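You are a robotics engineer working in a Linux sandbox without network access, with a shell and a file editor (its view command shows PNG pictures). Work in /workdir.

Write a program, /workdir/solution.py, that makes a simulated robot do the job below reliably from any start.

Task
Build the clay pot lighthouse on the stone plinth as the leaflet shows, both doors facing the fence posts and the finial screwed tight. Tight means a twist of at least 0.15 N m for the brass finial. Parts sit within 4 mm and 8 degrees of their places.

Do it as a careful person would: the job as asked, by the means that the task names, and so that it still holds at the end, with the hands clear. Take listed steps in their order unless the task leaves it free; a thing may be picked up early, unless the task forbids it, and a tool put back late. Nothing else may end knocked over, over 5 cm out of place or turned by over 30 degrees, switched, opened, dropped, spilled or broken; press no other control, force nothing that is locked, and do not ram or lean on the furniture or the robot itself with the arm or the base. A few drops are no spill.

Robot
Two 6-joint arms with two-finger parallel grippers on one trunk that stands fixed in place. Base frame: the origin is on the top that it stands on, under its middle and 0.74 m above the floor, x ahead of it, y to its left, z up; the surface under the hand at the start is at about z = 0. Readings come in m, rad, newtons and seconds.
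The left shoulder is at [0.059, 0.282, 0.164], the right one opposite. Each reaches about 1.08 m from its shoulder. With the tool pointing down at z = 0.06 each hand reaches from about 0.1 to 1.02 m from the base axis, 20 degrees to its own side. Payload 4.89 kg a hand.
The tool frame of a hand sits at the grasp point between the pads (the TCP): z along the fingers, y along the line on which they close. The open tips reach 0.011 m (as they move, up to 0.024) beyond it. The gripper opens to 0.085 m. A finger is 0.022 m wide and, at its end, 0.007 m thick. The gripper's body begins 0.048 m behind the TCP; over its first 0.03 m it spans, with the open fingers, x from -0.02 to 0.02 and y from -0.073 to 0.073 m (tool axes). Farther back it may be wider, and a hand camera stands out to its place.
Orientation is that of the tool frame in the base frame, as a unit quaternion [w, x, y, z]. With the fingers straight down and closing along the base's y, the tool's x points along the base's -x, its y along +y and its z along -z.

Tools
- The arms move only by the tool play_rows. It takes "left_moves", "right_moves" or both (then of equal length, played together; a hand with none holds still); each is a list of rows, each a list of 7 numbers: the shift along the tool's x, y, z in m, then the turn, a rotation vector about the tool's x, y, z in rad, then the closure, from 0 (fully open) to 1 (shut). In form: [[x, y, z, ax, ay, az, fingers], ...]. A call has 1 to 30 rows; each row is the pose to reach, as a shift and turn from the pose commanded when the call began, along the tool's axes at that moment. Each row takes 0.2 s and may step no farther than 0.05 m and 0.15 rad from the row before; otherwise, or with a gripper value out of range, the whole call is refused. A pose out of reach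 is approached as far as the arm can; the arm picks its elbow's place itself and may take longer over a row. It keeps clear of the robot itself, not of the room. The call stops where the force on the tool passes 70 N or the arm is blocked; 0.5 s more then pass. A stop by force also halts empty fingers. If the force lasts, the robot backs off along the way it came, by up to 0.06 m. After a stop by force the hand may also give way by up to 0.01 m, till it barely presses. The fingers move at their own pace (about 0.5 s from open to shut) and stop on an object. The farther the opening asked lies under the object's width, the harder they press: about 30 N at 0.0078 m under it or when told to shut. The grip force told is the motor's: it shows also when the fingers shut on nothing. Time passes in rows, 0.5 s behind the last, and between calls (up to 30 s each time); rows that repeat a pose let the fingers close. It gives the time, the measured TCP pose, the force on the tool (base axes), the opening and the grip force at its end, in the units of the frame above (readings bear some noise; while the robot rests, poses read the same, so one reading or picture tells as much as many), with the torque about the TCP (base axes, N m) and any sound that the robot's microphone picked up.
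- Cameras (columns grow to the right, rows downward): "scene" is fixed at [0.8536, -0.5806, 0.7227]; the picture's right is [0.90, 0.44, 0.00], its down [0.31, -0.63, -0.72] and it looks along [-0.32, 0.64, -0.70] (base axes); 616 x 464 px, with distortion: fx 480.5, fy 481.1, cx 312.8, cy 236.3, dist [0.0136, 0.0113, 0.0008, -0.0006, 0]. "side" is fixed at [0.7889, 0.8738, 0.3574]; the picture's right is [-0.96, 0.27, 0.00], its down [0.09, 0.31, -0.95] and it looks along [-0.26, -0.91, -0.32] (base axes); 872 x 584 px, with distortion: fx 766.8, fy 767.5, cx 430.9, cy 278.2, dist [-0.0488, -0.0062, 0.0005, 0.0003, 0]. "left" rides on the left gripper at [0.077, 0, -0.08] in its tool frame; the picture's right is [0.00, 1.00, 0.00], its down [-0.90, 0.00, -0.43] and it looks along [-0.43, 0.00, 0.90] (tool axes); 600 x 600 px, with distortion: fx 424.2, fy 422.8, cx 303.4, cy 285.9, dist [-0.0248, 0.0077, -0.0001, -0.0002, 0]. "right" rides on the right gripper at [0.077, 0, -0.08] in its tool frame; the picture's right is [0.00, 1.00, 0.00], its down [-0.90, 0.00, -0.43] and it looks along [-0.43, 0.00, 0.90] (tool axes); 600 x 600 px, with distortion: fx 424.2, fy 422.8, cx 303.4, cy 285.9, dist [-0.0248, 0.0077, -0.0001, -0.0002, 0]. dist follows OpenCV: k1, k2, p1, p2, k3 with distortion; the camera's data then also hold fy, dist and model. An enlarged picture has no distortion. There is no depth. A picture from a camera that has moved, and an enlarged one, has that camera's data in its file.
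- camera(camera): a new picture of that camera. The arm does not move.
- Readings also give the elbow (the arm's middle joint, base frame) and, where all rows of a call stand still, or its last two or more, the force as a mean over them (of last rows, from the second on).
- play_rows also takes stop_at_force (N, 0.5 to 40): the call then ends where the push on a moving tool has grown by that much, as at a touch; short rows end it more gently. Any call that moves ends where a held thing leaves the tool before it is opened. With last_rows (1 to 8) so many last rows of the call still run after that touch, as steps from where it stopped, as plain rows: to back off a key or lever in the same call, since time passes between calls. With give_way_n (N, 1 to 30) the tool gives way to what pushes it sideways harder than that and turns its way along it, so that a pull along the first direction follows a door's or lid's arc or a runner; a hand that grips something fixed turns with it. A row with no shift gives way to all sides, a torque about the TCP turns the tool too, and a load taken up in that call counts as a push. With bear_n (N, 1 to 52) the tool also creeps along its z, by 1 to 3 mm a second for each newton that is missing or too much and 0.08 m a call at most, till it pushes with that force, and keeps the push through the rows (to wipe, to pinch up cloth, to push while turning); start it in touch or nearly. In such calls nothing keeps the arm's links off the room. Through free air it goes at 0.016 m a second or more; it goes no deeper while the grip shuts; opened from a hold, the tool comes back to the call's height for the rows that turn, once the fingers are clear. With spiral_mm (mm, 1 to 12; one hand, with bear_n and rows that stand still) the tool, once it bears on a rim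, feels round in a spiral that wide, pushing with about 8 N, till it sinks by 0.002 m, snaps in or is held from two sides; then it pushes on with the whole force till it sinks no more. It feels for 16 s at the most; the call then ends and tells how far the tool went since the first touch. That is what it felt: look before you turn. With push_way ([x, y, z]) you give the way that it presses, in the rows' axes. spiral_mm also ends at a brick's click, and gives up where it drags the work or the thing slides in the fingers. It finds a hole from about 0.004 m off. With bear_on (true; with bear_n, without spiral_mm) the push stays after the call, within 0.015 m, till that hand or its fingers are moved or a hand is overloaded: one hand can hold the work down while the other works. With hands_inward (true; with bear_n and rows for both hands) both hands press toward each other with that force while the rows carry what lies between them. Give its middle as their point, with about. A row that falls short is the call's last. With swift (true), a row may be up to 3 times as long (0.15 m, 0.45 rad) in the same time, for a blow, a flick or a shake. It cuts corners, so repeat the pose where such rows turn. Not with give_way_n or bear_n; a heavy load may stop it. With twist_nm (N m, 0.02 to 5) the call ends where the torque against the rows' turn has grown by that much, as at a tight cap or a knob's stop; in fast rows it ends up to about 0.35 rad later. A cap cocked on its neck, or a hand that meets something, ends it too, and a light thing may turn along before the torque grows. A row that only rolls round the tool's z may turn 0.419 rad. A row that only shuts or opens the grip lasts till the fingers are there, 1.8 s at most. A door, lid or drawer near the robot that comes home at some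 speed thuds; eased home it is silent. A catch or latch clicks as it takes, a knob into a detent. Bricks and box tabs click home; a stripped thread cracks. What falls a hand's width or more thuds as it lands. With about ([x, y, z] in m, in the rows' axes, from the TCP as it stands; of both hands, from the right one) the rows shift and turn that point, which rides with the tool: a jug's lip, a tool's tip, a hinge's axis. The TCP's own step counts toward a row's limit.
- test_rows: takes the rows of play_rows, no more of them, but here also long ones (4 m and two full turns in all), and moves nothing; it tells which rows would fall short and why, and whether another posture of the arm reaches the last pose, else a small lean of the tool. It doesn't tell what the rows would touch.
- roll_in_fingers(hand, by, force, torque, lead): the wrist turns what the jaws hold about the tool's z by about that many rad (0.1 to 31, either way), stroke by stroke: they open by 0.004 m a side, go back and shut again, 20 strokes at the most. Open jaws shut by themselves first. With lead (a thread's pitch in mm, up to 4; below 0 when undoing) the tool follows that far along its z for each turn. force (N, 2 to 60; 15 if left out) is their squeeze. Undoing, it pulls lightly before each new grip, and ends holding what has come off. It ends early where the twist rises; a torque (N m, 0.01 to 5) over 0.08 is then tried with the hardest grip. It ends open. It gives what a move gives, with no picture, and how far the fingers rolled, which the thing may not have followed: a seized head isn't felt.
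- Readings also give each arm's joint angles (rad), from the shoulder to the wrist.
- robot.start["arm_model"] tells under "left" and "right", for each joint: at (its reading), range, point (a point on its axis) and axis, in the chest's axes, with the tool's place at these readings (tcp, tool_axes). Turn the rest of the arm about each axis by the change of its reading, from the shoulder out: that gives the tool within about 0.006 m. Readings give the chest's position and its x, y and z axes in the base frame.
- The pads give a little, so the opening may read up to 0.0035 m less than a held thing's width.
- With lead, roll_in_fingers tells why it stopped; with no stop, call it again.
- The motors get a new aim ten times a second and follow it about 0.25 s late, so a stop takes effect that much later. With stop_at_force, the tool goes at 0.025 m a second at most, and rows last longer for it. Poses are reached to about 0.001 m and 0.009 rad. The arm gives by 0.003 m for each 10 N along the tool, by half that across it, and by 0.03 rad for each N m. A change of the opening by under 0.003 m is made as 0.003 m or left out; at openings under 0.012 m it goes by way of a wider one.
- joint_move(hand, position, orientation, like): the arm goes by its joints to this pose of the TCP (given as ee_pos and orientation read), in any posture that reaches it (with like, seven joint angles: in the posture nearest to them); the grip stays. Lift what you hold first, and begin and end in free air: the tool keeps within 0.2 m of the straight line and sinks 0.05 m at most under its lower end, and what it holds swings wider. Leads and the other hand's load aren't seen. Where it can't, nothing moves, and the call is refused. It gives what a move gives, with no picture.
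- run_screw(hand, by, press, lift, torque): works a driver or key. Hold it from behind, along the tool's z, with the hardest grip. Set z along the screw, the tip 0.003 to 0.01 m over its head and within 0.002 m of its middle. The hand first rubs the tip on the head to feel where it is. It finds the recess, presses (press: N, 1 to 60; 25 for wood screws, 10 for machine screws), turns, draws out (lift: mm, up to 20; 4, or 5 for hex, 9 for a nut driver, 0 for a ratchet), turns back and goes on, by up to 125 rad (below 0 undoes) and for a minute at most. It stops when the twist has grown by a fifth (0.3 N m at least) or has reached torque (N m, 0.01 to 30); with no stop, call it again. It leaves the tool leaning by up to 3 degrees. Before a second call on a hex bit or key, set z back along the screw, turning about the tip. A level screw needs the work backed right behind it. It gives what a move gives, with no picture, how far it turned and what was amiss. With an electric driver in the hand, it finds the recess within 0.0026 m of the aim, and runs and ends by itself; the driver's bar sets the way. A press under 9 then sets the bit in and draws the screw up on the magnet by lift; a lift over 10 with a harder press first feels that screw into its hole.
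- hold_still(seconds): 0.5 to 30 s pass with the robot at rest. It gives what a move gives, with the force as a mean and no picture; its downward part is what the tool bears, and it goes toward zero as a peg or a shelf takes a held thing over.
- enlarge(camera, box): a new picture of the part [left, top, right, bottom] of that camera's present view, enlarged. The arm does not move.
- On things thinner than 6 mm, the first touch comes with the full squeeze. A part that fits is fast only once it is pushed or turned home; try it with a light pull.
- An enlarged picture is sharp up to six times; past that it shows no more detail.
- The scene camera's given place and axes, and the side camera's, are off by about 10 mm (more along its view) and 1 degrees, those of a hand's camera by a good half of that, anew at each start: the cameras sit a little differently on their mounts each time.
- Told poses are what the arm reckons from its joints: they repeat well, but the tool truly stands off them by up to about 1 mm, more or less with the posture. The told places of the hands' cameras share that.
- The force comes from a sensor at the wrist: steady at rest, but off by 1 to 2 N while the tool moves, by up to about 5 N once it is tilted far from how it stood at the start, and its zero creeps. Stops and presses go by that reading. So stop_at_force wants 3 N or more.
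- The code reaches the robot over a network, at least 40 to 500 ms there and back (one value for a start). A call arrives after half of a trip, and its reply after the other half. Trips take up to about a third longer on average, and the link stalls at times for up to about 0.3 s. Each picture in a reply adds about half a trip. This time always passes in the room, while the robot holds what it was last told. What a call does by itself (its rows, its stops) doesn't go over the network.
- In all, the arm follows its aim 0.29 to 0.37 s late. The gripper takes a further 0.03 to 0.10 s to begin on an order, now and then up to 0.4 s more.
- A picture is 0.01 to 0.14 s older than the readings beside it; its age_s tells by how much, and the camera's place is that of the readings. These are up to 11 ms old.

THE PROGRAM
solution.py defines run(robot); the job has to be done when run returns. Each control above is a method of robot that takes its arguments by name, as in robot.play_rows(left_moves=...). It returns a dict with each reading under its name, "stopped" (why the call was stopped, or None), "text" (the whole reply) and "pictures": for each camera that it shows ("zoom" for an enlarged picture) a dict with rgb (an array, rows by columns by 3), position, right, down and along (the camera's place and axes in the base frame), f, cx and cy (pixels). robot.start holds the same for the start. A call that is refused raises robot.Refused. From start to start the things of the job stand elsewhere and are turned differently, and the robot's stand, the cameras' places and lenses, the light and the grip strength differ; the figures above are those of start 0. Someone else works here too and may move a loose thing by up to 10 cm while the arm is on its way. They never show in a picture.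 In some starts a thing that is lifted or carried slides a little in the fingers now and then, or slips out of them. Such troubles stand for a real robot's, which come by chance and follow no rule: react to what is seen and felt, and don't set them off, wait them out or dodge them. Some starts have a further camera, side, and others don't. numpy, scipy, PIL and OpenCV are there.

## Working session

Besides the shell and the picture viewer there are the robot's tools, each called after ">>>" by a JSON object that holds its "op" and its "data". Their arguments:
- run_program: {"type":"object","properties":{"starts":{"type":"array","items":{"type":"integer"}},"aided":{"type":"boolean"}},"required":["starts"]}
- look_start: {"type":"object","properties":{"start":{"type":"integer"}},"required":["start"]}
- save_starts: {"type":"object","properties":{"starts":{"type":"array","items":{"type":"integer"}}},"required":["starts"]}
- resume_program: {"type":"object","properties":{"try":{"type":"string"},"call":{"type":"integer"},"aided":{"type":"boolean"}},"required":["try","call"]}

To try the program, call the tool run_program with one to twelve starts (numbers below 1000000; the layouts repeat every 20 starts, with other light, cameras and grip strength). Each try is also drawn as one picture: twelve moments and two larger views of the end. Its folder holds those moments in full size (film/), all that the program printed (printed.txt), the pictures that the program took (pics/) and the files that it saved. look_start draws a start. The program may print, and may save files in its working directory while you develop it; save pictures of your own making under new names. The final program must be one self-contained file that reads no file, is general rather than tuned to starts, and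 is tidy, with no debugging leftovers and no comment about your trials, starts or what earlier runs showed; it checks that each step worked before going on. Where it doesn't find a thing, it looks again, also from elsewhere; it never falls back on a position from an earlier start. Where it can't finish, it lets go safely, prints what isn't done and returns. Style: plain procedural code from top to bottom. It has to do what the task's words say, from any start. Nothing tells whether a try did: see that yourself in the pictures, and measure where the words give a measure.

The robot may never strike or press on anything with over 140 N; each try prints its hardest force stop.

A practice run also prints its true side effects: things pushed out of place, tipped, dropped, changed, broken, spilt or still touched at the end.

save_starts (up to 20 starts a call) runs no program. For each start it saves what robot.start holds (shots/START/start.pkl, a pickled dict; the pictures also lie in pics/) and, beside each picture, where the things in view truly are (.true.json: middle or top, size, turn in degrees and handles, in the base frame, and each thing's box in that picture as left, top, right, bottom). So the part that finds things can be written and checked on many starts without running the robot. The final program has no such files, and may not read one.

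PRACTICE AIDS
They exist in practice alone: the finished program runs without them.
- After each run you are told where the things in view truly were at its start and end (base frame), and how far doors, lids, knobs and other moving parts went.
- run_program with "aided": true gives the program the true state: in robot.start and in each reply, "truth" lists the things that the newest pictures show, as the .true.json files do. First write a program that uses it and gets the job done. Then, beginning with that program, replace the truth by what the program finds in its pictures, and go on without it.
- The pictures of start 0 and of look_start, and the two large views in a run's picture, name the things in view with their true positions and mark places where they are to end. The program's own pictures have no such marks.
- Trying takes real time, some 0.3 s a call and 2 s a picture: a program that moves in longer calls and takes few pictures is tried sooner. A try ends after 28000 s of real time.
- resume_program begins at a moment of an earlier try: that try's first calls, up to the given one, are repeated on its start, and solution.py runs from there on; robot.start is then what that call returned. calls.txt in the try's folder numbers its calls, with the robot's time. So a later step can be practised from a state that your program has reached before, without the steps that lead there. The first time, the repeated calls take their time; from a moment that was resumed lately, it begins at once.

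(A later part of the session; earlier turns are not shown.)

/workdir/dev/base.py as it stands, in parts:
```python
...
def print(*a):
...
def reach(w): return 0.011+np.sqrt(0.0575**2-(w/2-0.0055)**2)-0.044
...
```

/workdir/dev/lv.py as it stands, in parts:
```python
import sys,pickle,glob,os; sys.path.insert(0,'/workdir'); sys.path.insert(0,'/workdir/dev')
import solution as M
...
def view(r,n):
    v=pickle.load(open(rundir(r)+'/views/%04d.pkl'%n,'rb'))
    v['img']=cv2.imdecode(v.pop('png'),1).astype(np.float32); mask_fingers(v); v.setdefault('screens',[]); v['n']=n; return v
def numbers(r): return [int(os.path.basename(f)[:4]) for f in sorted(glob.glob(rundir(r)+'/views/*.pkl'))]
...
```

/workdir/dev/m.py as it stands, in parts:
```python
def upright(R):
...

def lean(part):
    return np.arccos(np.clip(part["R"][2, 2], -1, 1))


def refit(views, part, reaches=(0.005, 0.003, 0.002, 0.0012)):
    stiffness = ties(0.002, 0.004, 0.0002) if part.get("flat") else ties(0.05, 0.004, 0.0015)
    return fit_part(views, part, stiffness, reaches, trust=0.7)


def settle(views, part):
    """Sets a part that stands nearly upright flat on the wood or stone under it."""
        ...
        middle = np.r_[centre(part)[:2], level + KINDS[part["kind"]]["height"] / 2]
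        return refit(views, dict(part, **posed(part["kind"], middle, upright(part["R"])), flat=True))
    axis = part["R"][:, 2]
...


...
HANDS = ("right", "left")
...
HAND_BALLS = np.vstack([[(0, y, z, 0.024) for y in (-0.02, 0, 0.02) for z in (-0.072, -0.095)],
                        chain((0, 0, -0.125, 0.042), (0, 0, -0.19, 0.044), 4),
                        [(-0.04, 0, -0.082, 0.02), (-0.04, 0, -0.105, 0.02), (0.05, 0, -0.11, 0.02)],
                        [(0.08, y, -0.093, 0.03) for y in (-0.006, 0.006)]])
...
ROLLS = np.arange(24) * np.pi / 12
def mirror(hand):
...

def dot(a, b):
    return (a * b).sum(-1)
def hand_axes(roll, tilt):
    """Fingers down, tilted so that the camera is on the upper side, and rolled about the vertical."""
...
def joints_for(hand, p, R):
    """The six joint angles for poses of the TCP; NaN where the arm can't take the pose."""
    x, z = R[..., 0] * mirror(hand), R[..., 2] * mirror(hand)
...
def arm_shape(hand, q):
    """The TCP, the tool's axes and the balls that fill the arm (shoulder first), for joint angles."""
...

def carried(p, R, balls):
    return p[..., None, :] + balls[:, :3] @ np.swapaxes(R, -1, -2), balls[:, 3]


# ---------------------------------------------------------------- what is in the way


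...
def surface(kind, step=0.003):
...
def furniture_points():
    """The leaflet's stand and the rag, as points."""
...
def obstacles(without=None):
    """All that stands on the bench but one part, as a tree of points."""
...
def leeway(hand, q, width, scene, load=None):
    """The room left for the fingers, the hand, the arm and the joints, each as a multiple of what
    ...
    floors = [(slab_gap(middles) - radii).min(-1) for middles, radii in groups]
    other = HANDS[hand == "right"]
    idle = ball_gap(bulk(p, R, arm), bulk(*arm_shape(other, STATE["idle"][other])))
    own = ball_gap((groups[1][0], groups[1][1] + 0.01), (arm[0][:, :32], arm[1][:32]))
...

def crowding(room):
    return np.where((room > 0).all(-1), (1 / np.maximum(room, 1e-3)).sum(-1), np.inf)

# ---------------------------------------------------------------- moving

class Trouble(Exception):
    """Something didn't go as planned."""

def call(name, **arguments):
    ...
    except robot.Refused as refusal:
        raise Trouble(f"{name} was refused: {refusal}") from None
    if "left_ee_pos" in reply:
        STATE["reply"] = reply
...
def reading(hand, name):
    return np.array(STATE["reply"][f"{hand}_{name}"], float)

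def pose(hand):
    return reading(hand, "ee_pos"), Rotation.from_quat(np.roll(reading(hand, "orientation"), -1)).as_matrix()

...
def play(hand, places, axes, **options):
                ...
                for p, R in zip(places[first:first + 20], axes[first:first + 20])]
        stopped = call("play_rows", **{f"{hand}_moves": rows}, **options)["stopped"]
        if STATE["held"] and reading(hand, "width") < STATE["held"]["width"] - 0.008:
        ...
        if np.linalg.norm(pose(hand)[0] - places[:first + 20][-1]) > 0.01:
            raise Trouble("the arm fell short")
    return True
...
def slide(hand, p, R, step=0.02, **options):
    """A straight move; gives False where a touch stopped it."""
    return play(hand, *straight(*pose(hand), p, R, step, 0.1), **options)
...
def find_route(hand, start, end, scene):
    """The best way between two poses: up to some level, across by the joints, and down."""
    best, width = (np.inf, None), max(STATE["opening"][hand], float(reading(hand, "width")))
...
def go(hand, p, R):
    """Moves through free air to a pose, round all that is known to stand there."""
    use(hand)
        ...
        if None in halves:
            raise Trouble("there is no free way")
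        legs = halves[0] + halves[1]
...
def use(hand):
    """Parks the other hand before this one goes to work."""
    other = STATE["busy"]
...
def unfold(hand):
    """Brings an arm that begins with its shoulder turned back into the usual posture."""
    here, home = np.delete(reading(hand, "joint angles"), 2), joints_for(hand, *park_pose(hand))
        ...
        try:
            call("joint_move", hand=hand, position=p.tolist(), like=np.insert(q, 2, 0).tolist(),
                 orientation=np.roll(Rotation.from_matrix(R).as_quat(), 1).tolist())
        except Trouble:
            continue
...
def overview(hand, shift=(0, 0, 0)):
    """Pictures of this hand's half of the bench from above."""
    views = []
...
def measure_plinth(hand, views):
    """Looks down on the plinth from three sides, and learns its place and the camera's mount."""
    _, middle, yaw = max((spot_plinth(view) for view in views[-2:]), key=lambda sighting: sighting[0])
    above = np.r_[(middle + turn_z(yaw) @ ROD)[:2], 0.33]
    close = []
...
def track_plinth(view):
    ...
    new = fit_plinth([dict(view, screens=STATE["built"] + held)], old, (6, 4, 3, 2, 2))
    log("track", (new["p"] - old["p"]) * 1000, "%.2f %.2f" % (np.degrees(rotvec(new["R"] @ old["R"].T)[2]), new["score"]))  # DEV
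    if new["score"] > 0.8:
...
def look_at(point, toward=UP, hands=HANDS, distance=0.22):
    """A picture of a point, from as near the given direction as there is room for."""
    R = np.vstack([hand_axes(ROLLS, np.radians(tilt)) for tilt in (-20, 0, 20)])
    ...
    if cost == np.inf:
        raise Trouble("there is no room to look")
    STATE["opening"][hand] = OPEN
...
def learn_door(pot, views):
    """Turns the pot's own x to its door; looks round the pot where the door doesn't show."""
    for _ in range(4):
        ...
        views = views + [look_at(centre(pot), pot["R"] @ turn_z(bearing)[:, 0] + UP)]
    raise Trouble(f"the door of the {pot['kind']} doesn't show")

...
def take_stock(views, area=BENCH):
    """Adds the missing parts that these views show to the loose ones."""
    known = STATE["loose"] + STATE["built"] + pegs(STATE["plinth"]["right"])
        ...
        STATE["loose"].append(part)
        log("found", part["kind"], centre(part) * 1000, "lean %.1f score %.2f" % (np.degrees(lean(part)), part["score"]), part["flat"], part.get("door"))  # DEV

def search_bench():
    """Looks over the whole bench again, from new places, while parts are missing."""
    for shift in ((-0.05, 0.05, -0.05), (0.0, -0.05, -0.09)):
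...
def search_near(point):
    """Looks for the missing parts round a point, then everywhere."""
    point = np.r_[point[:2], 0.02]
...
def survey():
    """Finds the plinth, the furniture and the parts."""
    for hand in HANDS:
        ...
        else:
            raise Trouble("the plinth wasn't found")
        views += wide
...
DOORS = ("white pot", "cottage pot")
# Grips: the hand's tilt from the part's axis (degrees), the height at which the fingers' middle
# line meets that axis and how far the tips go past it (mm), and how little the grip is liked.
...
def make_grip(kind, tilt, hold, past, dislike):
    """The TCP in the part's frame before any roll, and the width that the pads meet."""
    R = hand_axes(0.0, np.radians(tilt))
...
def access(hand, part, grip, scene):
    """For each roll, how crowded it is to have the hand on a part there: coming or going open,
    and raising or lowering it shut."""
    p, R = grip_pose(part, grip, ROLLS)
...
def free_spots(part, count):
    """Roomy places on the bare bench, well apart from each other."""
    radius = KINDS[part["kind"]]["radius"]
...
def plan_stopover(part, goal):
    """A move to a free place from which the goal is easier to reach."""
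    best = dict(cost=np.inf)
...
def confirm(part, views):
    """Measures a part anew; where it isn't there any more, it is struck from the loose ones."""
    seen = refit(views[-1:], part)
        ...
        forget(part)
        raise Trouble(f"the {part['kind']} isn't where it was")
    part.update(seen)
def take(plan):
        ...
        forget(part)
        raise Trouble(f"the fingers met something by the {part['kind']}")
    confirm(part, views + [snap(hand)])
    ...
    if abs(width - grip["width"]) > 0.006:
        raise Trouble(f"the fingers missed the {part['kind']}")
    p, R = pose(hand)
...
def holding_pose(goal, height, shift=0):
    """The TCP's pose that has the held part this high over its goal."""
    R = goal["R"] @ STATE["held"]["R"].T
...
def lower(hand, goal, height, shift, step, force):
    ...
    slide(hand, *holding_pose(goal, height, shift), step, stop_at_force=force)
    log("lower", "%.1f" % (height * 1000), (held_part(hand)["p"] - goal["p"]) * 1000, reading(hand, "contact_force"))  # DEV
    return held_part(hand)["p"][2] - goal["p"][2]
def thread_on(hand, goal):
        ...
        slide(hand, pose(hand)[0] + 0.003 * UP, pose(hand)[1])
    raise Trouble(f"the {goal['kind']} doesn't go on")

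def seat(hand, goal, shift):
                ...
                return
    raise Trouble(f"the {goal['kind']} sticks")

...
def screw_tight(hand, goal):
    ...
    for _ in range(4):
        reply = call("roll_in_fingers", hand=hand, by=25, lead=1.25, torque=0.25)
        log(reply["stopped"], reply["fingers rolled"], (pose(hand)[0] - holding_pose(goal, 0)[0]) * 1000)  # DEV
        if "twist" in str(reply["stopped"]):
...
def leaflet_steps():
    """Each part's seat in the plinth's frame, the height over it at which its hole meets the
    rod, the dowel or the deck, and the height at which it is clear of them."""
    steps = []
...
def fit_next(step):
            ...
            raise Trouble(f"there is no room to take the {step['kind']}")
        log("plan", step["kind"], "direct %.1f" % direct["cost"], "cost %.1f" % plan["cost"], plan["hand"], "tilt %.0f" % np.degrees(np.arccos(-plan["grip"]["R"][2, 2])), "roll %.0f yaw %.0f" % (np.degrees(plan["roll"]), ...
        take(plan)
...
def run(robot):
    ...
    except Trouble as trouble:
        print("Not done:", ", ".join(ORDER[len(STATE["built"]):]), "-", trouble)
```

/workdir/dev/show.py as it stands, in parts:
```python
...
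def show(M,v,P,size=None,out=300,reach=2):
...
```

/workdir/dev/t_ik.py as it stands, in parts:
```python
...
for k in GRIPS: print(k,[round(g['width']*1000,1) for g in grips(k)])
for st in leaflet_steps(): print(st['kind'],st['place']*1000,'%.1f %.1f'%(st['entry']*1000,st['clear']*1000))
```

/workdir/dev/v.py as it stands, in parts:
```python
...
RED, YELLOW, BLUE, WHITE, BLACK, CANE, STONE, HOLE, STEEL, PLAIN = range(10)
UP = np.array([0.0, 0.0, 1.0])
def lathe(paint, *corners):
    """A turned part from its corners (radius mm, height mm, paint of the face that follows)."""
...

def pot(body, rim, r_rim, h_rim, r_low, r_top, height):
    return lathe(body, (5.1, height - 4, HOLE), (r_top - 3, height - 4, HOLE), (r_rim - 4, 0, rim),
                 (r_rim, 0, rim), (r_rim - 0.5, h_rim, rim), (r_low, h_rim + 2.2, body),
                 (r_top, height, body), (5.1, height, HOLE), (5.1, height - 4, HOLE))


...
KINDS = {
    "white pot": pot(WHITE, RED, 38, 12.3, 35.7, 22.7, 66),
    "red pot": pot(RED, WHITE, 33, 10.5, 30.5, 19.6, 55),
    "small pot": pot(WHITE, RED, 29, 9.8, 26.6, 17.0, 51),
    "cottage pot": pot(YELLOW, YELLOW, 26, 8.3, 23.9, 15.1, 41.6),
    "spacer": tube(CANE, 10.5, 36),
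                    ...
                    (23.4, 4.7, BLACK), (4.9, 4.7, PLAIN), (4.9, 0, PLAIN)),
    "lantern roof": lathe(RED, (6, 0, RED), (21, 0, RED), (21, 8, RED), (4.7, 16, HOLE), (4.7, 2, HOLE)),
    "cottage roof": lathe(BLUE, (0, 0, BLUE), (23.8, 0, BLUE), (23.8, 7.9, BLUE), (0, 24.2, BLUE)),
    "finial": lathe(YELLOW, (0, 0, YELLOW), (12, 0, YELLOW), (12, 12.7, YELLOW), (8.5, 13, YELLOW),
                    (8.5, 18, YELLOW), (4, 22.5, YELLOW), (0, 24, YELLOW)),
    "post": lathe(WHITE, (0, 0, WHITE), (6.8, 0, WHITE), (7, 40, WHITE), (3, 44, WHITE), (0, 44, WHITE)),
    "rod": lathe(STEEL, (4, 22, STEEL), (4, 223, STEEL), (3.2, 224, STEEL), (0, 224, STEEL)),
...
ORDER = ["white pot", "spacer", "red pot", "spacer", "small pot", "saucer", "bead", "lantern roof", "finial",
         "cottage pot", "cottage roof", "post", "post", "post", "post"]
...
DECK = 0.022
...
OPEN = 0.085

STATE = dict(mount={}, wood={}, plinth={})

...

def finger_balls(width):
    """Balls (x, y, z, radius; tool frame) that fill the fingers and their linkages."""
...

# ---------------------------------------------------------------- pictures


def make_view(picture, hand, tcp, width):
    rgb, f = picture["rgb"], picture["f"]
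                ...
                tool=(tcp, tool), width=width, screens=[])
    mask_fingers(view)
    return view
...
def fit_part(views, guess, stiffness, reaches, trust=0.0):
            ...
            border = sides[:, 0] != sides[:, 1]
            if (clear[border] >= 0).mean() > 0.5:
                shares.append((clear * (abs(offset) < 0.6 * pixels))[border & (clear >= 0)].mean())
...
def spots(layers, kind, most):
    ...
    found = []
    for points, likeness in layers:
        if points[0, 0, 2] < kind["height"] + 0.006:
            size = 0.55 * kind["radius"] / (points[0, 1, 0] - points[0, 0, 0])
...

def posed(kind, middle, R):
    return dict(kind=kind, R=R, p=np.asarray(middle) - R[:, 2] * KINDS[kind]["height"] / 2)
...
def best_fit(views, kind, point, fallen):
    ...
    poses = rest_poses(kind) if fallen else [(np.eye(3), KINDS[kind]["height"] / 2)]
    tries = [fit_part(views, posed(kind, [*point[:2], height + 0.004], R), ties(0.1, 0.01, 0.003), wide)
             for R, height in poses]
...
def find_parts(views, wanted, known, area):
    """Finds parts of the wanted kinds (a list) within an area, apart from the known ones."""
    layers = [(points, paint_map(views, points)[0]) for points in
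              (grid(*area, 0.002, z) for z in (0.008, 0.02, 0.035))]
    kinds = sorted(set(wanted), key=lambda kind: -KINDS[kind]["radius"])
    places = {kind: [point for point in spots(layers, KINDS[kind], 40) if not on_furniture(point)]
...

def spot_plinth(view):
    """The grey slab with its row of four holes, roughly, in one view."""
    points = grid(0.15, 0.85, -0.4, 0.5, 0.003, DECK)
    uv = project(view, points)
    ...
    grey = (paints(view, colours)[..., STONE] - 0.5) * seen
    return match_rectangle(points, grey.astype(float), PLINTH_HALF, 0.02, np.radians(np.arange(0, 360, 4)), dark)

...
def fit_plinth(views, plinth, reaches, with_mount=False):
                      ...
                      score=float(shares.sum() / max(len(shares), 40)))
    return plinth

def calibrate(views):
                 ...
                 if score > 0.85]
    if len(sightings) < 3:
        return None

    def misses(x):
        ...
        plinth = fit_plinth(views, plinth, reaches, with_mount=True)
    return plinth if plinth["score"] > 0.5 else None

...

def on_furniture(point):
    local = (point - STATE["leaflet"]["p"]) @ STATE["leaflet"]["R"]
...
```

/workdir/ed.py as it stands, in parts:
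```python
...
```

View /tmp/m.png

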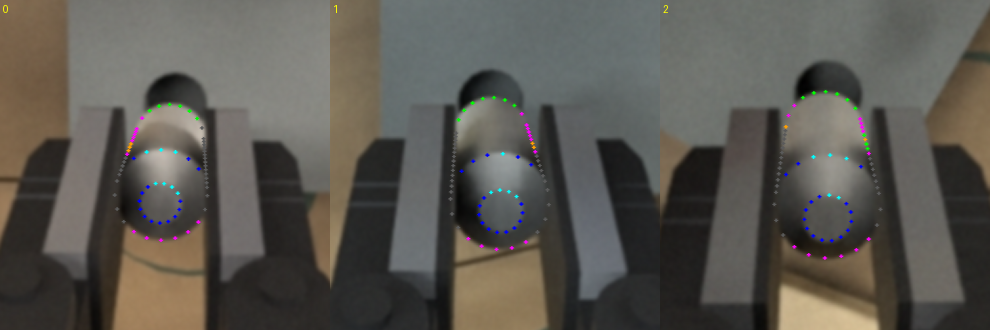

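```bash
cd /workdir; cp dev/m.py dev/m_old.py; cp dev/v.py dev/v_old.py; cat > /tmp/e.py <<'E'
import sys; sys.path.insert(0,'/workdir')
from ed import *
# ---------------- vision
v('''def pot(body, rim, r_rim, h_rim, r_low, r_top, height):
    return lathe(body, (5.1, height - 4, HOLE), (r_top - 3, height - 4, HOLE), (r_rim - 4, 0, rim),
                 (r_rim, 0, rim), (r_rim - 0.5, h_rim, rim), (r_low, h_rim + 2.2, body),
                 (r_top, height, body), (5.1, height, HOLE), (5.1, height - 4, HOLE))''',
'''def pot(body, rim, r_rim, h_rim, r_low, r_top, height):
    ceiling = height - 4.6
    return lathe(body, (5.1, ceiling, HOLE), (r_top - 3, ceiling, HOLE), (r_rim - 4, 0, rim),
                 (r_rim, 0, rim), (r_rim - 0.5, h_rim, rim), (r_low, h_rim + 2.2, body),
                 (r_top, height, body), (5.1, height, HOLE), (5.1, ceiling, HOLE))''')
v("15.1, 41.6)","15.1, 42)")
v("(0, 0, WHITE), (6.8, 0, WHITE), (7, 40, WHITE), (3, 44, WHITE), (0, 44, WHITE)),","(0, 0, WHITE), (5.7, 0, WHITE), (7, 1.3, WHITE), (7, 40, WHITE), (3, 44, WHITE),\n                  (0, 44, WHITE)),")
v.fn('make_view','''
def make_view(picture, hand, tcp, width, other_arm, screens):
    """A picture without distortion, with the camera's place and what may stand before it."""
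    rgb, f = picture["rgb"], picture["f"]
    if "dist" in picture:
        lens = np.array([[f, 0, picture["cx"]], [0, picture["fy"], picture["cy"]], [0, 0, 1]])
        ideal = np.array([[f, 0, picture["cx"]], [0, f, picture["cy"]], [0, 0, 1]])
        rgb = cv2.undistort(rgb, lens, np.array(picture["dist"], float), None, ideal)
    axes = Rotation.from_matrix(np.c_[picture["right"], picture["down"], picture["along"]]).as_matrix()
    tool = Rotation.from_matrix(axes @ CAMERA_AXES.T).as_matrix()
    balls = np.vstack([np.c_[carried(tcp, tool, finger_balls(width))], other_arm])
    view = dict(hand=hand, img=cv2.GaussianBlur(rgb.astype(np.float32), (0, 0), 0.7), f=f,
                c=np.array([picture["cx"], picture["cy"]]), p=tcp + tool @ CAMERA_PLACE, R=axes,
                tool=(tcp, tool), robot=balls, screens=screens)
    mask_robot(view)
    return view
''')
v.fn('mask_fingers','''
def mask_robot(view):
    view["free"] = np.zeros(view["img"].shape[:2], np.uint8)
    view["free"][6:-6, 6:-6] = 1
    p, R = eye(view)
    middles, radii = view["robot"][:, :3], view["robot"][:, 3]
    for uv, depth, radius in zip(project(view, middles), (middles - p) @ R[:, 2], radii):
        if depth > 2 * radius:
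            cv2.circle(view["free"], tuple(int(c) for c in uv), int(1.15 * view["f"] * radius / depth), 0, -1)
''')
v("            mask_fingers(view)","            mask_robot(view)")
v('''def finger_balls(width):''','''def carried(p, R, balls):
    """The middles and radii of balls that ride on a frame."""
    return p[..., None, :] + balls[:, :3] @ np.swapaxes(R, -1, -2), balls[:, 3]


def finger_balls(width):''')
v("if (clear[border] >= 0).mean() > 0.5:","if (clear[border] >= 0).mean() > (0.2 if trust else 0.5):")
v('''    for points, likeness in layers:
        if points[0, 0, 2] < kind["height"] + 0.006:''','''    for height, points, likeness in layers:
        if height < kind["height"] + 0.006:''')
v('''    tries = [fit_part(views, posed(kind, [*point[:2], height + 0.004], R), ties(0.1, 0.01, 0.003), wide)''','''    level = DECK if on_deck(point) else BOARD_TOP / 2
    tries = [fit_part(views, posed(kind, [*point[:2], level + height], R), ties(0.1, 0.01, 0.003), wide)''')
v('''    layers = [(points, paint_map(views, points)[0]) for points in
              (grid(*area, 0.002, z) for z in (0.008, 0.02, 0.035))]
''','''    layers = []
    for height in (0.008, 0.02, 0.035):
        points = grid(*area, 0.002, height)
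        points[on_deck(points), 2] += DECK
        layers.append((height, points, paint_map(views, points)[0]))
''')
v('''def on_furniture(point):''','''def on_deck(points):
    plinth = STATE["plinth"]["right"]
    return (abs((points - plinth["p"]) @ plinth["R"])[..., :2] < PLINTH_HALF).all(-1)


def on_furniture(point):''')
v('''def spot_plinth(view):
    """The grey slab with its row of four holes, roughly, in one view."""
    points = grid(0.15, 0.85, -0.4, 0.5, 0.003, DECK)''','''def spot_plinth(view, yaws=np.radians(np.arange(0, 360, 4))):
    """The grey slab with its row of four holes, roughly, in one view."""
    points = grid(0.15, 0.85, -0.4, 0.5, 0.003, DECK)''')
v("PLINTH_HALF, 0.02, np.radians(np.arange(0, 360, 4)), dark)","PLINTH_HALF, 0.02, yaws, dark)")
v('''    return plinth if plinth["score"] > 0.5 else None''','''    return plinth''')
v('''    if len(sightings) < 3:
        return None
''','''    if len(sightings) < 3:
        return dict(score=0.0)
''')
v("def posed(kind, middle, R):",'''def lean(part):
    return np.arccos(np.clip(part["R"][2, 2], -1, 1))


def yaw_of(R):
    return np.arctan2(R[1, 0] - R[0, 1], R[0, 0] + R[1, 1])


def posed(kind, middle, R):''')

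s=m.s
head=s[:s.index("# ---------------------------------------------------------------- moving")]
head=head[head.index("def refit("):]
head="\n\n"+head.replace('upright(part["R"])','turn_z(yaw_of(part["R"]))')
head=head.replace('''def carried(p, R, balls):
    return p[..., None, :] + balls[:, :3] @ np.swapaxes(R, -1, -2), balls[:, 3]


''','')
head=head.replace('''def dot(a, b):''','''def other_hand(hand):
    return HANDS[hand == "right"]


def dot(a, b):''').replace('''    other = HANDS[hand == "right"]
''','''    other = other_hand(hand)
''')
head=head.replace('''def crowding(room):''','''def crossing(hand, p):
    """A cost for reaching over to the other hand's side."""
    return 10 * np.maximum(p[..., 1] * mirror(hand)[1] - 0.12, 0)


def crowding(room):''')
open('/workdir/dev/m_head.py','w').write(head)
E
python3 /tmp/e.py; cat > dev/m_tail.py <<'E'
# ---------------------------------------------------------------- moving


class Trouble(Exception):
    """Something didn't go as planned."""


def call(name, **arguments):
    robot = STATE["robot"]
    try:
        reply = getattr(robot, name)(**arguments)
    except robot.Refused as refusal:
        raise Trouble(f"{name} was refused: {refusal}") from None
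    if "left_ee_pos" in reply:
        STATE["reply"] = reply
    if "hand" in arguments:
        STATE["aim"][arguments["hand"]] = pose(arguments["hand"])
    trace(name, arguments, reply)  # DEV
    return reply


def reading(hand, name):
    return np.array(STATE["reply"][f"{hand}_{name}"], float)


def pose(hand):
    return reading(hand, "ee_pos"), Rotation.from_quat(np.roll(reading(hand, "orientation"), -1)).as_matrix()


def joints(hand):
    return np.delete(reading(hand, "joint angles"), 2)


def check_hold(hand, stopped):
    if "left the tool" in str(stopped):
        call("hold_still", seconds=1)
    held = STATE["held"]
    if held and reading(hand, "width") < held["width"] / 2:
        STATE.update(held=None, last=pose(hand)[0])
        raise Trouble(f"the {held['kind']} slipped out of the fingers")


def play(hand, places, axes, touching=False, **options):
    """Takes the TCP through these poses; gives False where a touch or a block stopped it.

    Rows count from the commanded pose, which is kept as "aim". In free air the aim is drawn
    toward the measured pose, which takes out the arm's steady error."""
    closure = float(np.clip(1 - STATE["opening"][hand] / OPEN, 0, 1))
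    for first in range(0, len(places), 20):
        (p0, R0), poses = STATE["aim"][hand], list(zip(places, axes))[first:first + 20]
        rows = [[*map(float, (p - p0) @ R0), *map(float, rotvec(R0.T @ R)), closure] for p, R in poses]
        stopped = call("play_rows", **{f"{hand}_moves": rows}, **options)["stopped"]
        (p, R), (p1, R1) = poses[-1], pose(hand)
        short = np.linalg.norm(p1 - p) > 0.01
        share = 1 if stopped or short else 0 if touching else 0.5
        STATE["aim"][hand] = p + share * (p1 - p), turn(share * rotvec(R1 @ R.T)) @ R
        check_hold(hand, stopped)
        if stopped:
            return False
        if short:
            raise Trouble("the arm fell short")
    return True


def slide(hand, p, R, step=0.02, **options):
    """A straight move; gives False where a touch stopped it."""
    p0, R0 = STATE["aim"][hand]
    spin = rotvec(R @ R0.T)
    count = int(max(np.linalg.norm(p - p0) / step, np.linalg.norm(spin) / 0.1)) + 1
    share = np.arange(1, count + 1)[:, None] / count
    return play(hand, p0 + share * (p - p0), turn(share * spin) @ R0, **options)


def rise(hand, height, step=0.015, **options):
    p, R = STATE["aim"][hand]
    return slide(hand, p + height * UP, R, step, **options)


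def set_fingers(hand, opening):
    STATE["opening"][hand] = opening
    rise(hand, 0, touching=True)


def find_route(hand, start, end, scene):
    """The best way between two poses: up to some level, across by the joints, and down."""
    best, width = (np.inf, None), max(STATE["opening"][hand], float(reading(hand, "width")))
    middle = STATE["plinth"]["right"]["p"] if STATE["plinth"] else np.zeros(3)
    for level in (0, 0.13, 0.19, 0.25, 0.31, 0.37, 0.43):
        up, down = (joints_for(hand, np.linspace(p, np.r_[p[:2], max(p[2], level)], 2 + int(
            max(level - p[2], 0) / 0.012)), R[None]) for p, R in (start, end))
        if np.isnan(up).any() or np.isnan(down).any():
            continue
        legs = [up, np.linspace(up[-1], down[-1], 2 + int(abs(down[-1] - up[-1]).max() / 0.03)), down[::-1]]
        q = np.vstack(legs)
        room = leeway(hand, q, width, scene, STATE["held"])
        room -= np.minimum(room[0] - 0.3, 0)
        across = arm_shape(hand, legs[1])[0] - middle
        beside_rod = (np.hypot(across[:, 0], across[:, 1]) < 0.18) & (across[:, 2] < 0.25)
        cost = 0.012 * len(q) + 0.1 * beside_rod.sum() + crowding(room.min(0) / 2) + crowding(room / 2).mean()
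        if cost < best[0] and abs(np.diff(q, axis=0)).max() < 0.3:
            best = (cost, legs)
    return best[1]


def park_pose(hand):
    """High up and out of the other hand's way, with the plinth in the camera's view."""
    return np.array([0.27, -0.29, 0.56]) * mirror(hand), hand_axes(mirror(hand)[1], 0)


def go(hand, p, R):
    """Moves through free air to a pose, round all that is known to stand there."""
    use(hand)
    scene = obstacles()
    legs = find_route(hand, pose(hand), (p, R), scene)
    stops = [(np.array(place) * mirror(hand), hand_axes(roll * mirror(hand)[1], 0))
             for roll in (0.0, 2.0, -1.5) for place in ((0.52, -0.25, 0.4), (0.56, 0.0, 0.36), (0.58, 0.2, 0.2))]
    while legs is None:
        if not stops:
            raise Trouble("there is no free way")
        stop = stops.pop(0)
        halves = find_route(hand, pose(hand), stop, scene), find_route(hand, stop, (p, R), scene)
        legs = None if None in halves else halves[0] + halves[1]
    rows = []
    for q in legs:
        places, axes, _ = arm_shape(hand, q)
        effort = np.max([np.linalg.norm(np.diff(places, axis=0), axis=1) / 0.038,
                         np.linalg.norm(rotvec(axes[1:] @ np.swapaxes(axes[:-1], 1, 2)), axis=1) / 0.12,
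                         abs(np.diff(q, axis=0)).max(1) / 0.2], 0)
        if effort.sum() > 1e-3:
            count = int(effort.sum()) + 1
            marks = np.r_[np.arange(1, count), count - 0.3, count] / count * effort.sum()
            rows.append(np.stack([np.interp(marks, np.r_[0, effort.cumsum()], angles) for angles in q.T], 1))
    if rows and not play(hand, *arm_shape(hand, np.vstack(rows))[:2]):
        raise Trouble("the arm was stopped on its way")


def park(hand):
    if np.linalg.norm(pose(hand)[0] - park_pose(hand)[0]) > 0.005:
        go(hand, *park_pose(hand))
    STATE["idle"][hand] = joints_for(hand, *pose(hand))


def use(hand):
    """Parks the other hand before this one goes to work."""
    if STATE["busy"] not in (None, hand):
        park(STATE["busy"])
    STATE["busy"] = hand


def unfold(hand):
    """Brings an arm that begins with its shoulder turned back into the usual posture."""
    if abs(joints(hand) - joints_for(hand, *pose(hand))).max() < 0.3:
        return
    home = joints_for(hand, np.array([0.35, -0.29, 0.49]) * mirror(hand), hand_axes(0.0, 0))
    for q in np.linspace(joints(hand), home, 9)[1:]:
        p, R, _ = arm_shape(hand, q)
        try:
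            call("joint_move", hand=hand, position=p.tolist(), like=np.insert(q, 2, 0).tolist(),
                 orientation=np.roll(Rotation.from_matrix(R).as_quat(), 1).tolist())
        except Trouble:
            continue


# ---------------------------------------------------------------- looking

SURVEY = [(0.35, 0.27, 0.52, 33), (0.39, 0.33, 0.47, 12), (0.52, 0.31, 0.47, 0), (0.54, 0.16, 0.45, 0),
          (0.44, 0.2, 0.5, 18), (0.48, 0.07, 0.49, 20)]
SURVEY_SHIFTS = [(0, 0, 0), (-0.04, 0.04, -0.04), (0, -0.04, -0.07)]
BENCH = (0.14, 0.78, -0.6, 0.72)
DOORS = ("white pot", "cottage pot")


def held_part():
    p, R = pose(STATE["busy"])
    return dict(kind=STATE["held"]["kind"], p=p + R @ STATE["held"]["p"], R=R @ STATE["held"]["R"])


def snap(hand):
    other = other_hand(hand)
    p, R, arm = arm_shape(other, joints(other))
    gripper = carried(p, R, np.vstack([finger_balls(float(reading(other, "width"))), HAND_BALLS]))
    picture = call("camera", camera=hand)["pictures"][hand]
    view = make_view(picture, hand, pose(hand)[0], float(reading(hand, "width")),
                     np.vstack([np.c_[arm], np.c_[gripper]]), STATE["built"] + ([held_part()] if STATE["held"] else []))
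    keep(view)  # DEV
    return view


def overview(hand, shift):
    """Pictures of this hand's half of the bench from above."""
    views = []
    STATE["opening"][hand] = OPEN
    for x, y, z, tilt in SURVEY:
        R = hand_axes(0.0, np.radians(tilt))
        go(hand, np.array([x, -y, z]) * mirror(hand) + [0, 0.04, 0] + shift - R @ CAMERA_PLACE, R)
        views.append(snap(hand))
    return views


def measure_plinth(hand, views):
    """Looks down on the plinth from three sides, and learns its place and the camera's mount.

    Also notes how it looks from the hand's parking place."""
    _, middle, yaw = max((spot_plinth(view) for view in views[-2:]), key=lambda sighting: sighting[0])
    above = np.r_[(middle + turn_z(yaw) @ ROD)[:2], 0.33]
    close = []
    for roll in np.radians([-90, 150, 30]) * mirror(hand)[1]:
        go(hand, above, hand_axes(roll, 0))
        close.append(snap(hand))
    plinth = calibrate(views[2:] + close)
    park(hand)
    if plinth["score"] > 0.5:
        watched = STATE["watched"][hand] = fit_plinth([snap(hand)], plinth, (5, 3, 2, 2))
        log("plinth", hand, plinth["p"] * 1000, np.degrees(yaw_of(plinth["R"])), plinth["score"], STATE["mount"][hand] * 1000, "parked", (watched["p"] - plinth["p"]) * 1000, watched["score"])  # DEV
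        plinth["score"] = min(plinth["score"], watched["score"] + 0.1) * (plinth_shift(plinth, watched) < 0.008)
    return plinth


def plinth_shift(old, new):
    """How far the plinth's corners go between two poses, at the most."""
    return np.linalg.norm(new["p"] - old["p"]) + np.hypot(*PLINTH_HALF) * abs(yaw_of(new["R"] @ old["R"].T))


def move_plinth(old, new):
    spin, middle = new["R"] @ old["R"].T, old["p"]
    for thing in [*STATE["built"], *STATE["plinth"].values(), *STATE["watched"].values()]:
        thing.update(p=new["p"] + spin @ (thing["p"] - middle), R=spin @ thing["R"])


def track_plinth(view):
    """Follows the plinth, which may creep under a push, where a close view shows enough of it."""
    old = STATE["plinth"][view["hand"]]
    new = fit_plinth([view], old, (6, 4, 3, 2, 2))
    log("track", (new["p"] - old["p"]) * 1000, "%.2f %.2f" % (np.degrees(yaw_of(new["R"] @ old["R"].T)), new["score"]))  # DEV
    if new["score"] > 0.85:
        move_plinth(old, new)


def plinth_has_moved():
    """Looks at the plinth with the parked hand's camera, and takes note if it stands elsewhere now."""
    view = snap(other_hand(STATE["busy"]))
    old = STATE["watched"][view["hand"]]
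    new = fit_plinth([view], old, (4, 3, 2))
    log("watch", (new["p"] - old["p"]) * 1000, "%.2f %.2f" % (np.degrees(yaw_of(new["R"] @ old["R"].T)), new["score"]))  # DEV
    if new["score"] < 0.8:
        _, middle, yaw = spot_plinth(view, yaw_of(old["R"]) + np.radians(np.arange(-60, 61, 4)))
        far = fit_plinth([dict(view, screens=[])], dict(p=middle * [1, 1, 0], R=turn_z(yaw)), (7, 5, 3, 2, 2))
        log("WATCH", (far["p"] - old["p"]) * 1000, "%.2f %.2f" % (np.degrees(yaw_of(far["R"] @ old["R"].T)), far["score"]))  # DEV
        new = max(new, far, key=lambda plinth: plinth["score"])
    if new["score"] < 0.6 or plinth_shift(old, new) < 0.005:
        return False
    print("The plinth has been moved.")
    move_plinth(old, new)
    return True


def look_at(point, toward, distance=0.22):
    """A picture of a point, from as near the given direction as there is room for."""
    R = np.vstack([hand_axes(ROLLS, np.radians(tilt)) for tilt in (-20, 0, 20)])
    along = R @ CAMERA_AXES[:, 2]
    scene, choices = obstacles(), []
    for hand in HANDS:
        for far in (distance, distance + 0.07, distance + 0.14):
            p = point - far * along - R @ CAMERA_PLACE
            q = joints_for(hand, p, R)
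            cost = (crowding(leeway(hand, q, OPEN, scene) / 3) + 20 * (1 + along @ unit(toward)) + 12 * far
                    + 0.3 * abs(np.nan_to_num(q - joints(hand))).max(1) + (hand != STATE["busy"]) + crossing(hand, p))
            choices += [(cost[k], hand, p[k], R[k]) for k in np.argsort(cost)[:2] if cost[k] < np.inf]
    for _, hand, p, R in sorted(choices, key=lambda choice: choice[0])[:5]:
        STATE["opening"][hand] = OPEN
        try:
            go(hand, p, R)
        except Trouble:
            continue
        return snap(hand)
    raise Trouble("there is no room to look")


def learn_door(pot, views):
    """Turns the pot's own x to its door; looks round the pot where the door doesn't show."""
    for _ in range(5):
        bearing, seen = find_door(views, pot) if views else (0, False)
        if seen:
            pot.update(R=pot["R"] @ turn_z(bearing), door=True)
            return
        views = views + [look_at(centre(pot), pot["R"] @ turn_z(bearing)[:, 0] + UP)]
    forget(pot)
    raise Trouble(f"the door of the {pot['kind']} doesn't show")


def forget(part):
    STATE.update(loose=[other for other in STATE["loose"] if other is not part], last=part["p"])


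def confirm(part, views):
    """Measures a part anew; where it isn't there any more, it is struck from the loose ones."""
    seen = refit(views[-1:], part)
    if seen["score"] > 0.45 and len(views) > 1:
        seen = refit(views, seen)
    log("confirm", part["kind"], (centre(seen) - centre(part)) * 1000, "lean %.1f score %.2f" % (np.degrees(lean(seen)), seen["score"]))  # DEV
    if seen["score"] < 0.45 or np.linalg.norm(centre(seen) - centre(part)) > 0.008:
        forget(part)
        raise Trouble(f"the {part['kind']} isn't where it was")
    part.update(seen)


def flipped(part):
    return posed(part["kind"], centre(part), part["R"] * [1, -1, -1])


def examine(part):
    """Measures a part that leans or lies from two sides, and which of its ends is which."""
    aside = unit(np.cross(part["R"][:, 2], UP))
    views = [look_at(centre(part), UP + share * aside, distance=0.19) for share in (-0.4, 0.4)]
    if lean(part) > LYING:
        fits = [refit(views, guess, (0.005, 0.003, 0.002, 0.001, 0.0008)) for guess in (part, flipped(part))]
        log("ends", [round(fit["score"], 2) for fit in fits])  # DEV
        part.update(max(fits, key=lambda fit: fit["score"]))
    confirm(part, views)
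    part.update(settle(views, part), examined=True, door=False)


def missing_kinds():
    kinds = list(ORDER)
    for part in STATE["loose"] + STATE["built"]:
        kinds.remove(part["kind"])
    return kinds


def take_stock(views, area=BENCH):
    """Adds the missing parts that these views show to the loose ones."""
    known = STATE["loose"] + STATE["built"] + pegs(STATE["plinth"]["right"])
    for part in find_parts(views, missing_kinds(), known, area):
        part = dict(settle(views, part), door=False)
        if part["kind"] in DOORS and part["flat"]:
            bearing, seen = find_door(views, part)
            part.update(R=part["R"] @ turn_z(bearing), door=seen)
        STATE["loose"].append(part)
        log("found", part["kind"], centre(part) * 1000, "lean %.1f score %.2f" % (np.degrees(lean(part)), part["score"]), part["flat"], part.get("door"))  # DEV


def search_bench():
    """Looks over the whole bench again, from new places, while parts are missing."""
    for shift in SURVEY_SHIFTS[1:]:
        if missing_kinds():
            take_stock([view for hand in (STATE["busy"], other_hand(STATE["busy"])) for view in overview(hand, shift)])


def search_near(point):
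    """Looks for the missing parts round a point, then everywhere."""
    point = np.r_[point[:2], 0.02]
    views = [look_at(point, turn_z(angle) @ [1, 0, 3], distance=0.34) for angle in np.radians([60, 180, 300])]
    take_stock(views, (point[0] - 0.18, point[0] + 0.18, point[1] - 0.18, point[1] + 0.18))
    search_bench()


def survey():
    """Finds the plinth, the furniture and the parts."""
    for hand in HANDS:
        unfold(hand)
    STATE["idle"] = {hand: joints_for(hand, *pose(hand)) for hand in HANDS}
    park("left")
    wide, plinths = {}, {hand: dict(score=0.0) for hand in HANDS}
    for shift, least, hand in ((*round_, hand) for round_ in zip(SURVEY_SHIFTS, (0.85, 0.8, 0.55)) for hand in HANDS):
        wide[hand] = overview(hand, shift)
        STATE["wood"][hand] = wood_colour(wide[hand])
        plinths[hand] = measure_plinth(hand, wide[hand])
        if all(plinth["score"] > least for plinth in plinths.values()) and plinth_shift(*plinths.values()) < 0.008:
            break
    else:
        raise Trouble("the plinth wasn't found")
    views = wide["right"] + wide["left"]
    for view in views:
        mask_robot(view)
    map_bench(views, plinths["right"])
    STATE.update(plinth=plinths, furniture=furniture_points())
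    log("leaflet", STATE["leaflet"]["p"] * 1000, np.degrees(rotvec(STATE["leaflet"]["R"])), STATE["leaflet"]["score"])  # DEV
    take_stock(views)
    search_bench()


# ---------------------------------------------------------------- planning

# Grips: the hand's tilt from the part's axis (degrees), the height at which the fingers' middle
# line meets that axis and how far the tips go past it (mm), and how little the grip is liked.
GRIPS = {
    "spacer": [(0, 26, 12, 0), (20, 26, 12, 0.2), (-20, 26, 12, 0.4), (40, 24, 12, 0.2), (60, 23, 12, 0.2),
               (65, 27, 10, 0.5), (60, 20, 3, 2), (70, 20, 4, 2)],
    "bead": [(0, 24, 12, 0), (20, 24, 10, 0.5), (-20, 24, 10, 0.7), (60, 18, 6, 3), (70, 18, 7, 3)],
    **dict.fromkeys(("saucer", "lantern roof", "cottage roof"), [
        (0, 14, 12, 0), (20, 25.1, 20.6, 1.5), (-20, 25.1, 20.6, 1.5), (35, 18.8, 12.8, 2.5), (-35, 18.8, 12.8, 2.5)]),
    "finial": [(0, 14, 11, 0), (25, 17, 10, 2), (-25, 17, 10, 2), (60, 14, 4, 3), (70, 14, 5, 3)],
    "post": [(0, 37, 12, 0), (20, 37, 10, 0.5), (-20, 37, 10, 0.7), (40, 39, 9, 1), (60, 33, 0, 2), (70, 33, 2, 2)],
    **{kind: [(tilt, 1000 * KINDS[kind]["height"] - below, 12, dislike) for tilt, below, dislike in
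              ((0, 10, 0), (20, 10, 0.2), (-20, 10, 0.4), (40, 12, 0.2), (60, 14, 0.2), (68, 14, 0.4))]
       for kind in KINDS if "pot" in kind}}
SPARE, APPROACH, LIFT = 0.014, 0.04, 0.05
LYING = 0.9
NO_PLAN = dict(cost=np.inf)


def make_grip(kind, tilt, hold, past, dislike):
    """The TCP in the part's frame before any roll, and the width that the pads meet."""
    R = hand_axes(0.0, np.radians(tilt))
    tips = (hold * UP + past * R[:, 2]) / 1000
    pad = tips + grid(-0.011, 0.012, -0.036, 0.001, 0.002, 0).reshape(-1, 3) @ R[:, [0, 2, 1]].T
    skin = surface(kind, 0.001)
    skin = skin[cKDTree(pad[:, ::2]).query(skin[:, ::2], distance_upper_bound=0.0015)[0] < 1]
    width = 2 * skin[:, 1].max()
    return dict(p=tips - tip_reach(width) * R[:, 2], R=R, width=width, tilt=tilt, dislike=dislike)


@functools.cache
def grips(kind):
    return [make_grip(kind, *grip) for grip in GRIPS[kind]]


def grip_pose(part, grip, roll):
    R = part["R"] @ turn(np.multiply.outer(roll, UP))
    return part["p"] + R @ grip["p"], R @ grip["R"]


def standoff(p, R):
    return p - 0.06 * R[..., 2] + 0.05 * UP, R


def cheapest(plans):
    return min([NO_PLAN, *plans], key=lambda plan: plan["cost"])


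def access(hand, part, grip, scene):
    """For each roll, how crowded it is to have the hand on a part there: coming or going open,
    and raising or lowering it shut."""
    p, R = grip_pose(part, grip, ROLLS)
    back = p - APPROACH * R[..., 2]
    loose = np.concatenate([np.linspace(p, back, 4), np.linspace(back, standoff(p, R)[0], 3)[1:]])
    q = joints_for(hand, np.concatenate([loose[::-1], np.linspace(p, p + part.get("clear", LIFT) * UP, 5)]), R[None])
    room = np.minimum(leeway(hand, q[:6], grip["width"] + SPARE, scene).min(0),
                      leeway(hand, q[6:], grip["width"], scene).min(0))
    smooth = abs(np.diff(q, axis=0)).max((0, 2)) < 0.7
    return np.where(smooth, crowding(room), np.inf) + grip["dislike"] / 2 + crossing(hand, p) / 2


def plan_move(part, goal):
    """The best hand, grip and roll to take a part to a goal. The goal's yaw counts if it has a door."""
    scene, best = obstacles(part), NO_PLAN
    swing = abs(np.angle(np.exp(1j * (ROLLS[:, None] - ROLLS + yaw_of(part["R"] @ goal["R"].T)))))
    for hand in HANDS:
        for grip in grips(part["kind"]):
            if goal.get("screw") and grip["tilt"]:
                continue
            extra = 0.3 * (hand != STATE["busy"]) + STATE["failed"].count((hand, grip["tilt"]))
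            there = access(hand, goal, grip, scene) + extra
            if there.min() < best["cost"]:
                cost = access(hand, part, grip, scene)[:, None] + there + 0.1 * swing
                if goal.get("door"):
                    cost[~np.eye(len(ROLLS), dtype=bool)] = np.inf
                take, put = np.unravel_index(cost.argmin(), cost.shape)
                if cost.min() < best["cost"]:
                    best = dict(cost=cost.min(), hand=hand, grip=grip, roll=ROLLS[take], part=part,
                                goal=goal, yaw=ROLLS[put] - ROLLS[take])
    return best


def free_spots(part, count):
    """Roomy places on the bare bench, well apart from each other."""
    radius = KINDS[part["kind"]]["radius"]
    points = STATE["bench"] * [1, 1, 0]
    bare = cv2.morphologyEx(STATE["bare"].astype(np.uint8), cv2.MORPH_CLOSE, np.ones((3, 3)))
    fine = cv2.distanceTransform(bare, cv2.DIST_L2, 3) * 0.003 > radius + 0.012
    points = points[::4, ::4][fine[::4, ::4]]
    for slab in STATE["boards"] + [dict(STATE["plinth"]["right"], half=PLINTH_HALF)]:
        points = points[(abs((points - slab["p"]) @ slab["R"])[:, :2] - slab["half"]).max(1) > radius + 0.015]
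    points = points[(points[:, 0] > 0.28) & (points[:, 0] < 0.65)]
    room = obstacles(part).query(points + 0.02 * UP)[0]
    merit = np.minimum(room, 0.12) - 0.08 * np.linalg.norm(points - part["p"], axis=1)
    chosen = []
    for k in np.argsort(-merit):
        if len(chosen) < count and room[k] > radius + 0.02 and all(
                np.linalg.norm(points[k] - other) > 0.07 for other in chosen):
            chosen.append(points[k])
    return [dict(kind=part["kind"], p=point, R=np.eye(3), flat=True) for point in chosen]


def without(part, planner, *arguments):
    """What a planner finds once a part has been taken away."""
    everything = STATE["loose"]
    STATE["loose"] = [other for other in everything if other is not part]
    plan = planner(*arguments)
    STATE["loose"] = everything
    return plan


def plan_stopover(part, goal):
    """A move to a free place from which the goal is easier to reach."""
    best = NO_PLAN
    for spot in free_spots(part, 6):
        onward = without(part, plan_move, spot, dict(goal, door=False))
        if onward["cost"] + 2 < best["cost"]:
            first = plan_move(part, dict(spot, R=goal["R"] @ turn_z(-onward["yaw"]), door=part["door"]))
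            best = cheapest([best, dict(first, cost=first["cost"] + onward["cost"] + 2)])
    return best


def plan_step(parts, goal):
    """The best first move for any of these parts toward the goal."""
    plan = cheapest(plan_move(part, goal) for part in parts if part["door"] or not goal["door"])
    return plan if plan["cost"] < 8 else cheapest([plan] + [plan_stopover(part, goal) for part in parts])


def plan_clearing(parts, goal):
    """A move that takes another part out of the way."""
    def distance(other):
        return min(np.hypot(*(other["p"] - thing["p"])[:2]) for thing in parts + [goal])

    others = [other for other in STATE["loose"] if other["kind"] != goal["kind"] and distance(other) < 0.15]
    moves = []
    for other in sorted(others, key=distance)[:4]:
        move = cheapest(plan_move(other, spot) for spot in free_spots(other, 5))
        moves.append(dict(move, cost=move["cost"] + min(without(other, plan_step, parts, goal)["cost"],
                                                        100 + 1000 * distance(other))))
    return cheapest(moves)


def choose_move(goal):
    """Plans the next move for a step, looking closer at parts where the plan depends on it."""
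    while True:
        parts = [part for part in STATE["loose"] if part["kind"] == goal["kind"]]
        if not parts:
            raise Trouble(f"no {goal['kind']} was found")
        known = [part for part in parts if part["flat"] or part.get("examined")]
        if goal["door"] and known and not known[0]["door"] and lean(known[0]) < LYING:
            learn_door(known[0], [])
        plan = plan_step(known, goal)
        if plan["cost"] > 8 and len(known) < len(parts):
            examine(next(part for part in parts if not any(part is other for other in known)))
            continue
        for part in parts:
            if plan["cost"] > 8 and part["kind"] in ("spacer", "bead") and lean(part) > LYING:
                part.update(flipped(part))
                reverse = plan_step([part], goal)
                if reverse["cost"] < plan["cost"]:
                    plan = reverse
                else:
                    part.update(flipped(part))
        if plan["cost"] > 30:
            plan = cheapest([plan, plan_clearing(parts, goal)])
        if plan["cost"] == np.inf:
            raise Trouble(f"there is no room to take the {goal['kind']}")
        return plan


# ---------------------------------------------------------------- taking and setting down

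RINGS = [radius * turn_z(2 * np.pi * k / count + 100 * radius)[:, 0]
         for radius, count in ((0, 1), (0.0015, 5), (0.003, 10)) for k in range(count)]
PITCH, TORQUE = 1.25, 0.25


def squared(R):
    """A held part's axes in the tool's frame, once the pads have turned it parallel to them."""
    return turn(np.cross(R[:, 2], unit(R[:, 2] * [1, 0, 1]))) @ R


def take(plan):
    """Goes to a part, looking three times on the way in, grips it and lifts it clear."""
    hand, part, grip, roll = (plan[key] for key in ("hand", "part", "grip", "roll"))
    STATE["opening"][hand] = OPEN
    go(hand, *standoff(*grip_pose(part, grip, roll)))
    views = [snap(hand)]
    confirm(part, views)
    STATE["opening"][hand] = grip["width"] + SPARE
    for short, step in ((APPROACH, 0.02), (0, 0.005), (0, 0.002)):
        p, R = grip_pose(part, grip, roll)
        guard = {} if short else dict(stop_at_force=5)
        if not slide(hand, p - short * R[:, 2], R, step, **guard) and np.linalg.norm(pose(hand)[0] - p) > 0.0025:
            forget(part)
            raise Trouble(f"the fingers met something by the {part['kind']}")
        if len(views) < 3:
            views.append(snap(hand))
            confirm(part, views)
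    bearing, seen = find_door(views, part) if part["door"] else (0, False)
    log("door", np.degrees(bearing), seen) if part["door"] else None  # DEV
    set_fingers(hand, 0)
    forget(part)
    width = float(reading(hand, "width"))
    log("gripped", "%.1f %.1f" % (width * 1000, grip["width"] * 1000))  # DEV
    if abs(width - grip["width"]) > 0.006:
        raise Trouble(f"the fingers missed the {part['kind']}")
    p, R = pose(hand)
    axes = squared(R.T @ part["R"] @ turn_z(bearing * seen))
    STATE["held"] = dict(posed(part["kind"], (centre(part) - p) @ R * [1, 0, 1], axes), width=width, door=part["door"],
                         goals=[plan["goal"]], yaw=plan["yaw"], misses=0, on_rod=part.get("clear") == 0)
    STATE["clear"] = p[2] + part.get("clear", LIFT)
    rise(hand, part.get("clear", LIFT), 0.005 if "clear" in part else 0.015, touching=True)


def measure_held(view):
    """Measures how the part sits between the pads; gives False where it can't be made out."""
    view = dict(view, screens=[])
    p, R = view["tool"]
    guess, in_tool = held_part(), np.kron(np.eye(2), R.T)
    tight, loose = (np.diag(1 / np.array(give)) @ in_tool for give in (
        (0.008, 0.012, 0.008, 0.0007, 0.002, 0.0005), (0.03, 0.2, 0.03, 0.006, 0.002, 0.006)))
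    part = fit_part([view], guess, tight, (0.002, 0.0015, 0.001, 0.001), trust=0.75)
    slid = max((fit_part([view], dict(guess, p=guess["p"] - drop * UP), loose,
                         (0.006, 0.004, 0.003, 0.002, 0.001, 0.001), trust=0.75) for drop in (0, 0.005, 0.011)),
               key=lambda fit: fit["score"])
    for name, fit in (("tight", part), ("loose", slid)):  # DEV
        log("held", name, (centre(fit) - centre(guess)) @ R * 1000, np.degrees(rotvec(fit["R"] @ guess["R"].T) @ R), "%.2f" % fit["score"], "y %.2f" % ((centre(fit) - p) @ R[:, 1] * 1000))  # DEV
    if slid["score"] > part["score"] + 0.1:
        part = slid
    if part["score"] > 0.4:
        STATE["held"].update(posed(part["kind"], (centre(part) - p) @ R * [1, 0, 1], squared(R.T @ part["R"])))
    return part["score"] > 0.4


def located(hand, goal, yaw=0.0):
    """A goal where this hand finds it now, turned by a yaw."""
    if "place" in goal:
        plinth = STATE["plinth"][hand]
        goal = dict(goal, p=plinth["p"] + plinth["R"] @ goal["place"], R=plinth["R"])
    return dict(goal, R=goal["R"] @ turn_z(yaw))


def holding_pose(goal, height, shift=0):
    """The TCP's pose that has the held part this high over its goal."""
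    R = goal["R"] @ STATE["held"]["R"].T
    return goal["p"] + height * UP + shift - R @ STATE["held"]["p"], R


def height_over(goal):
    return held_part()["p"][2] - goal["p"][2]


def choose_goal(hand):
    """The best of the held part's goals and its yaw there, for the way that it is held."""
    held, scene, choices = STATE["held"], obstacles(), []
    grip = dict(p=0.002 * UP - held["p"] @ held["R"], R=held["R"].T, width=held["width"], dislike=0)
    for goal in held["goals"]:
        yaws = (0 if goal.get("door") else held["yaw"]) + ROLLS
        cost = access(hand, located(hand, goal, yaws[0]), grip, scene) + 0.3 * np.minimum(ROLLS, 2 * np.pi - ROLLS)
        best = 0 if goal.get("door") else cost.argmin()
        choices.append(dict(cost=cost[best], goal=goal, yaw=yaws[best]))
    choice = cheapest(choices)
    if choice["cost"] == np.inf:
        raise Trouble(f"there is no room to set the {held['kind']} down")
    return choice["goal"], choice["yaw"]


def hover(hand):
    """Carries the held part to over its goal, and measures both anew from there."""
    plinth_has_moved()
    for _ in range(3):
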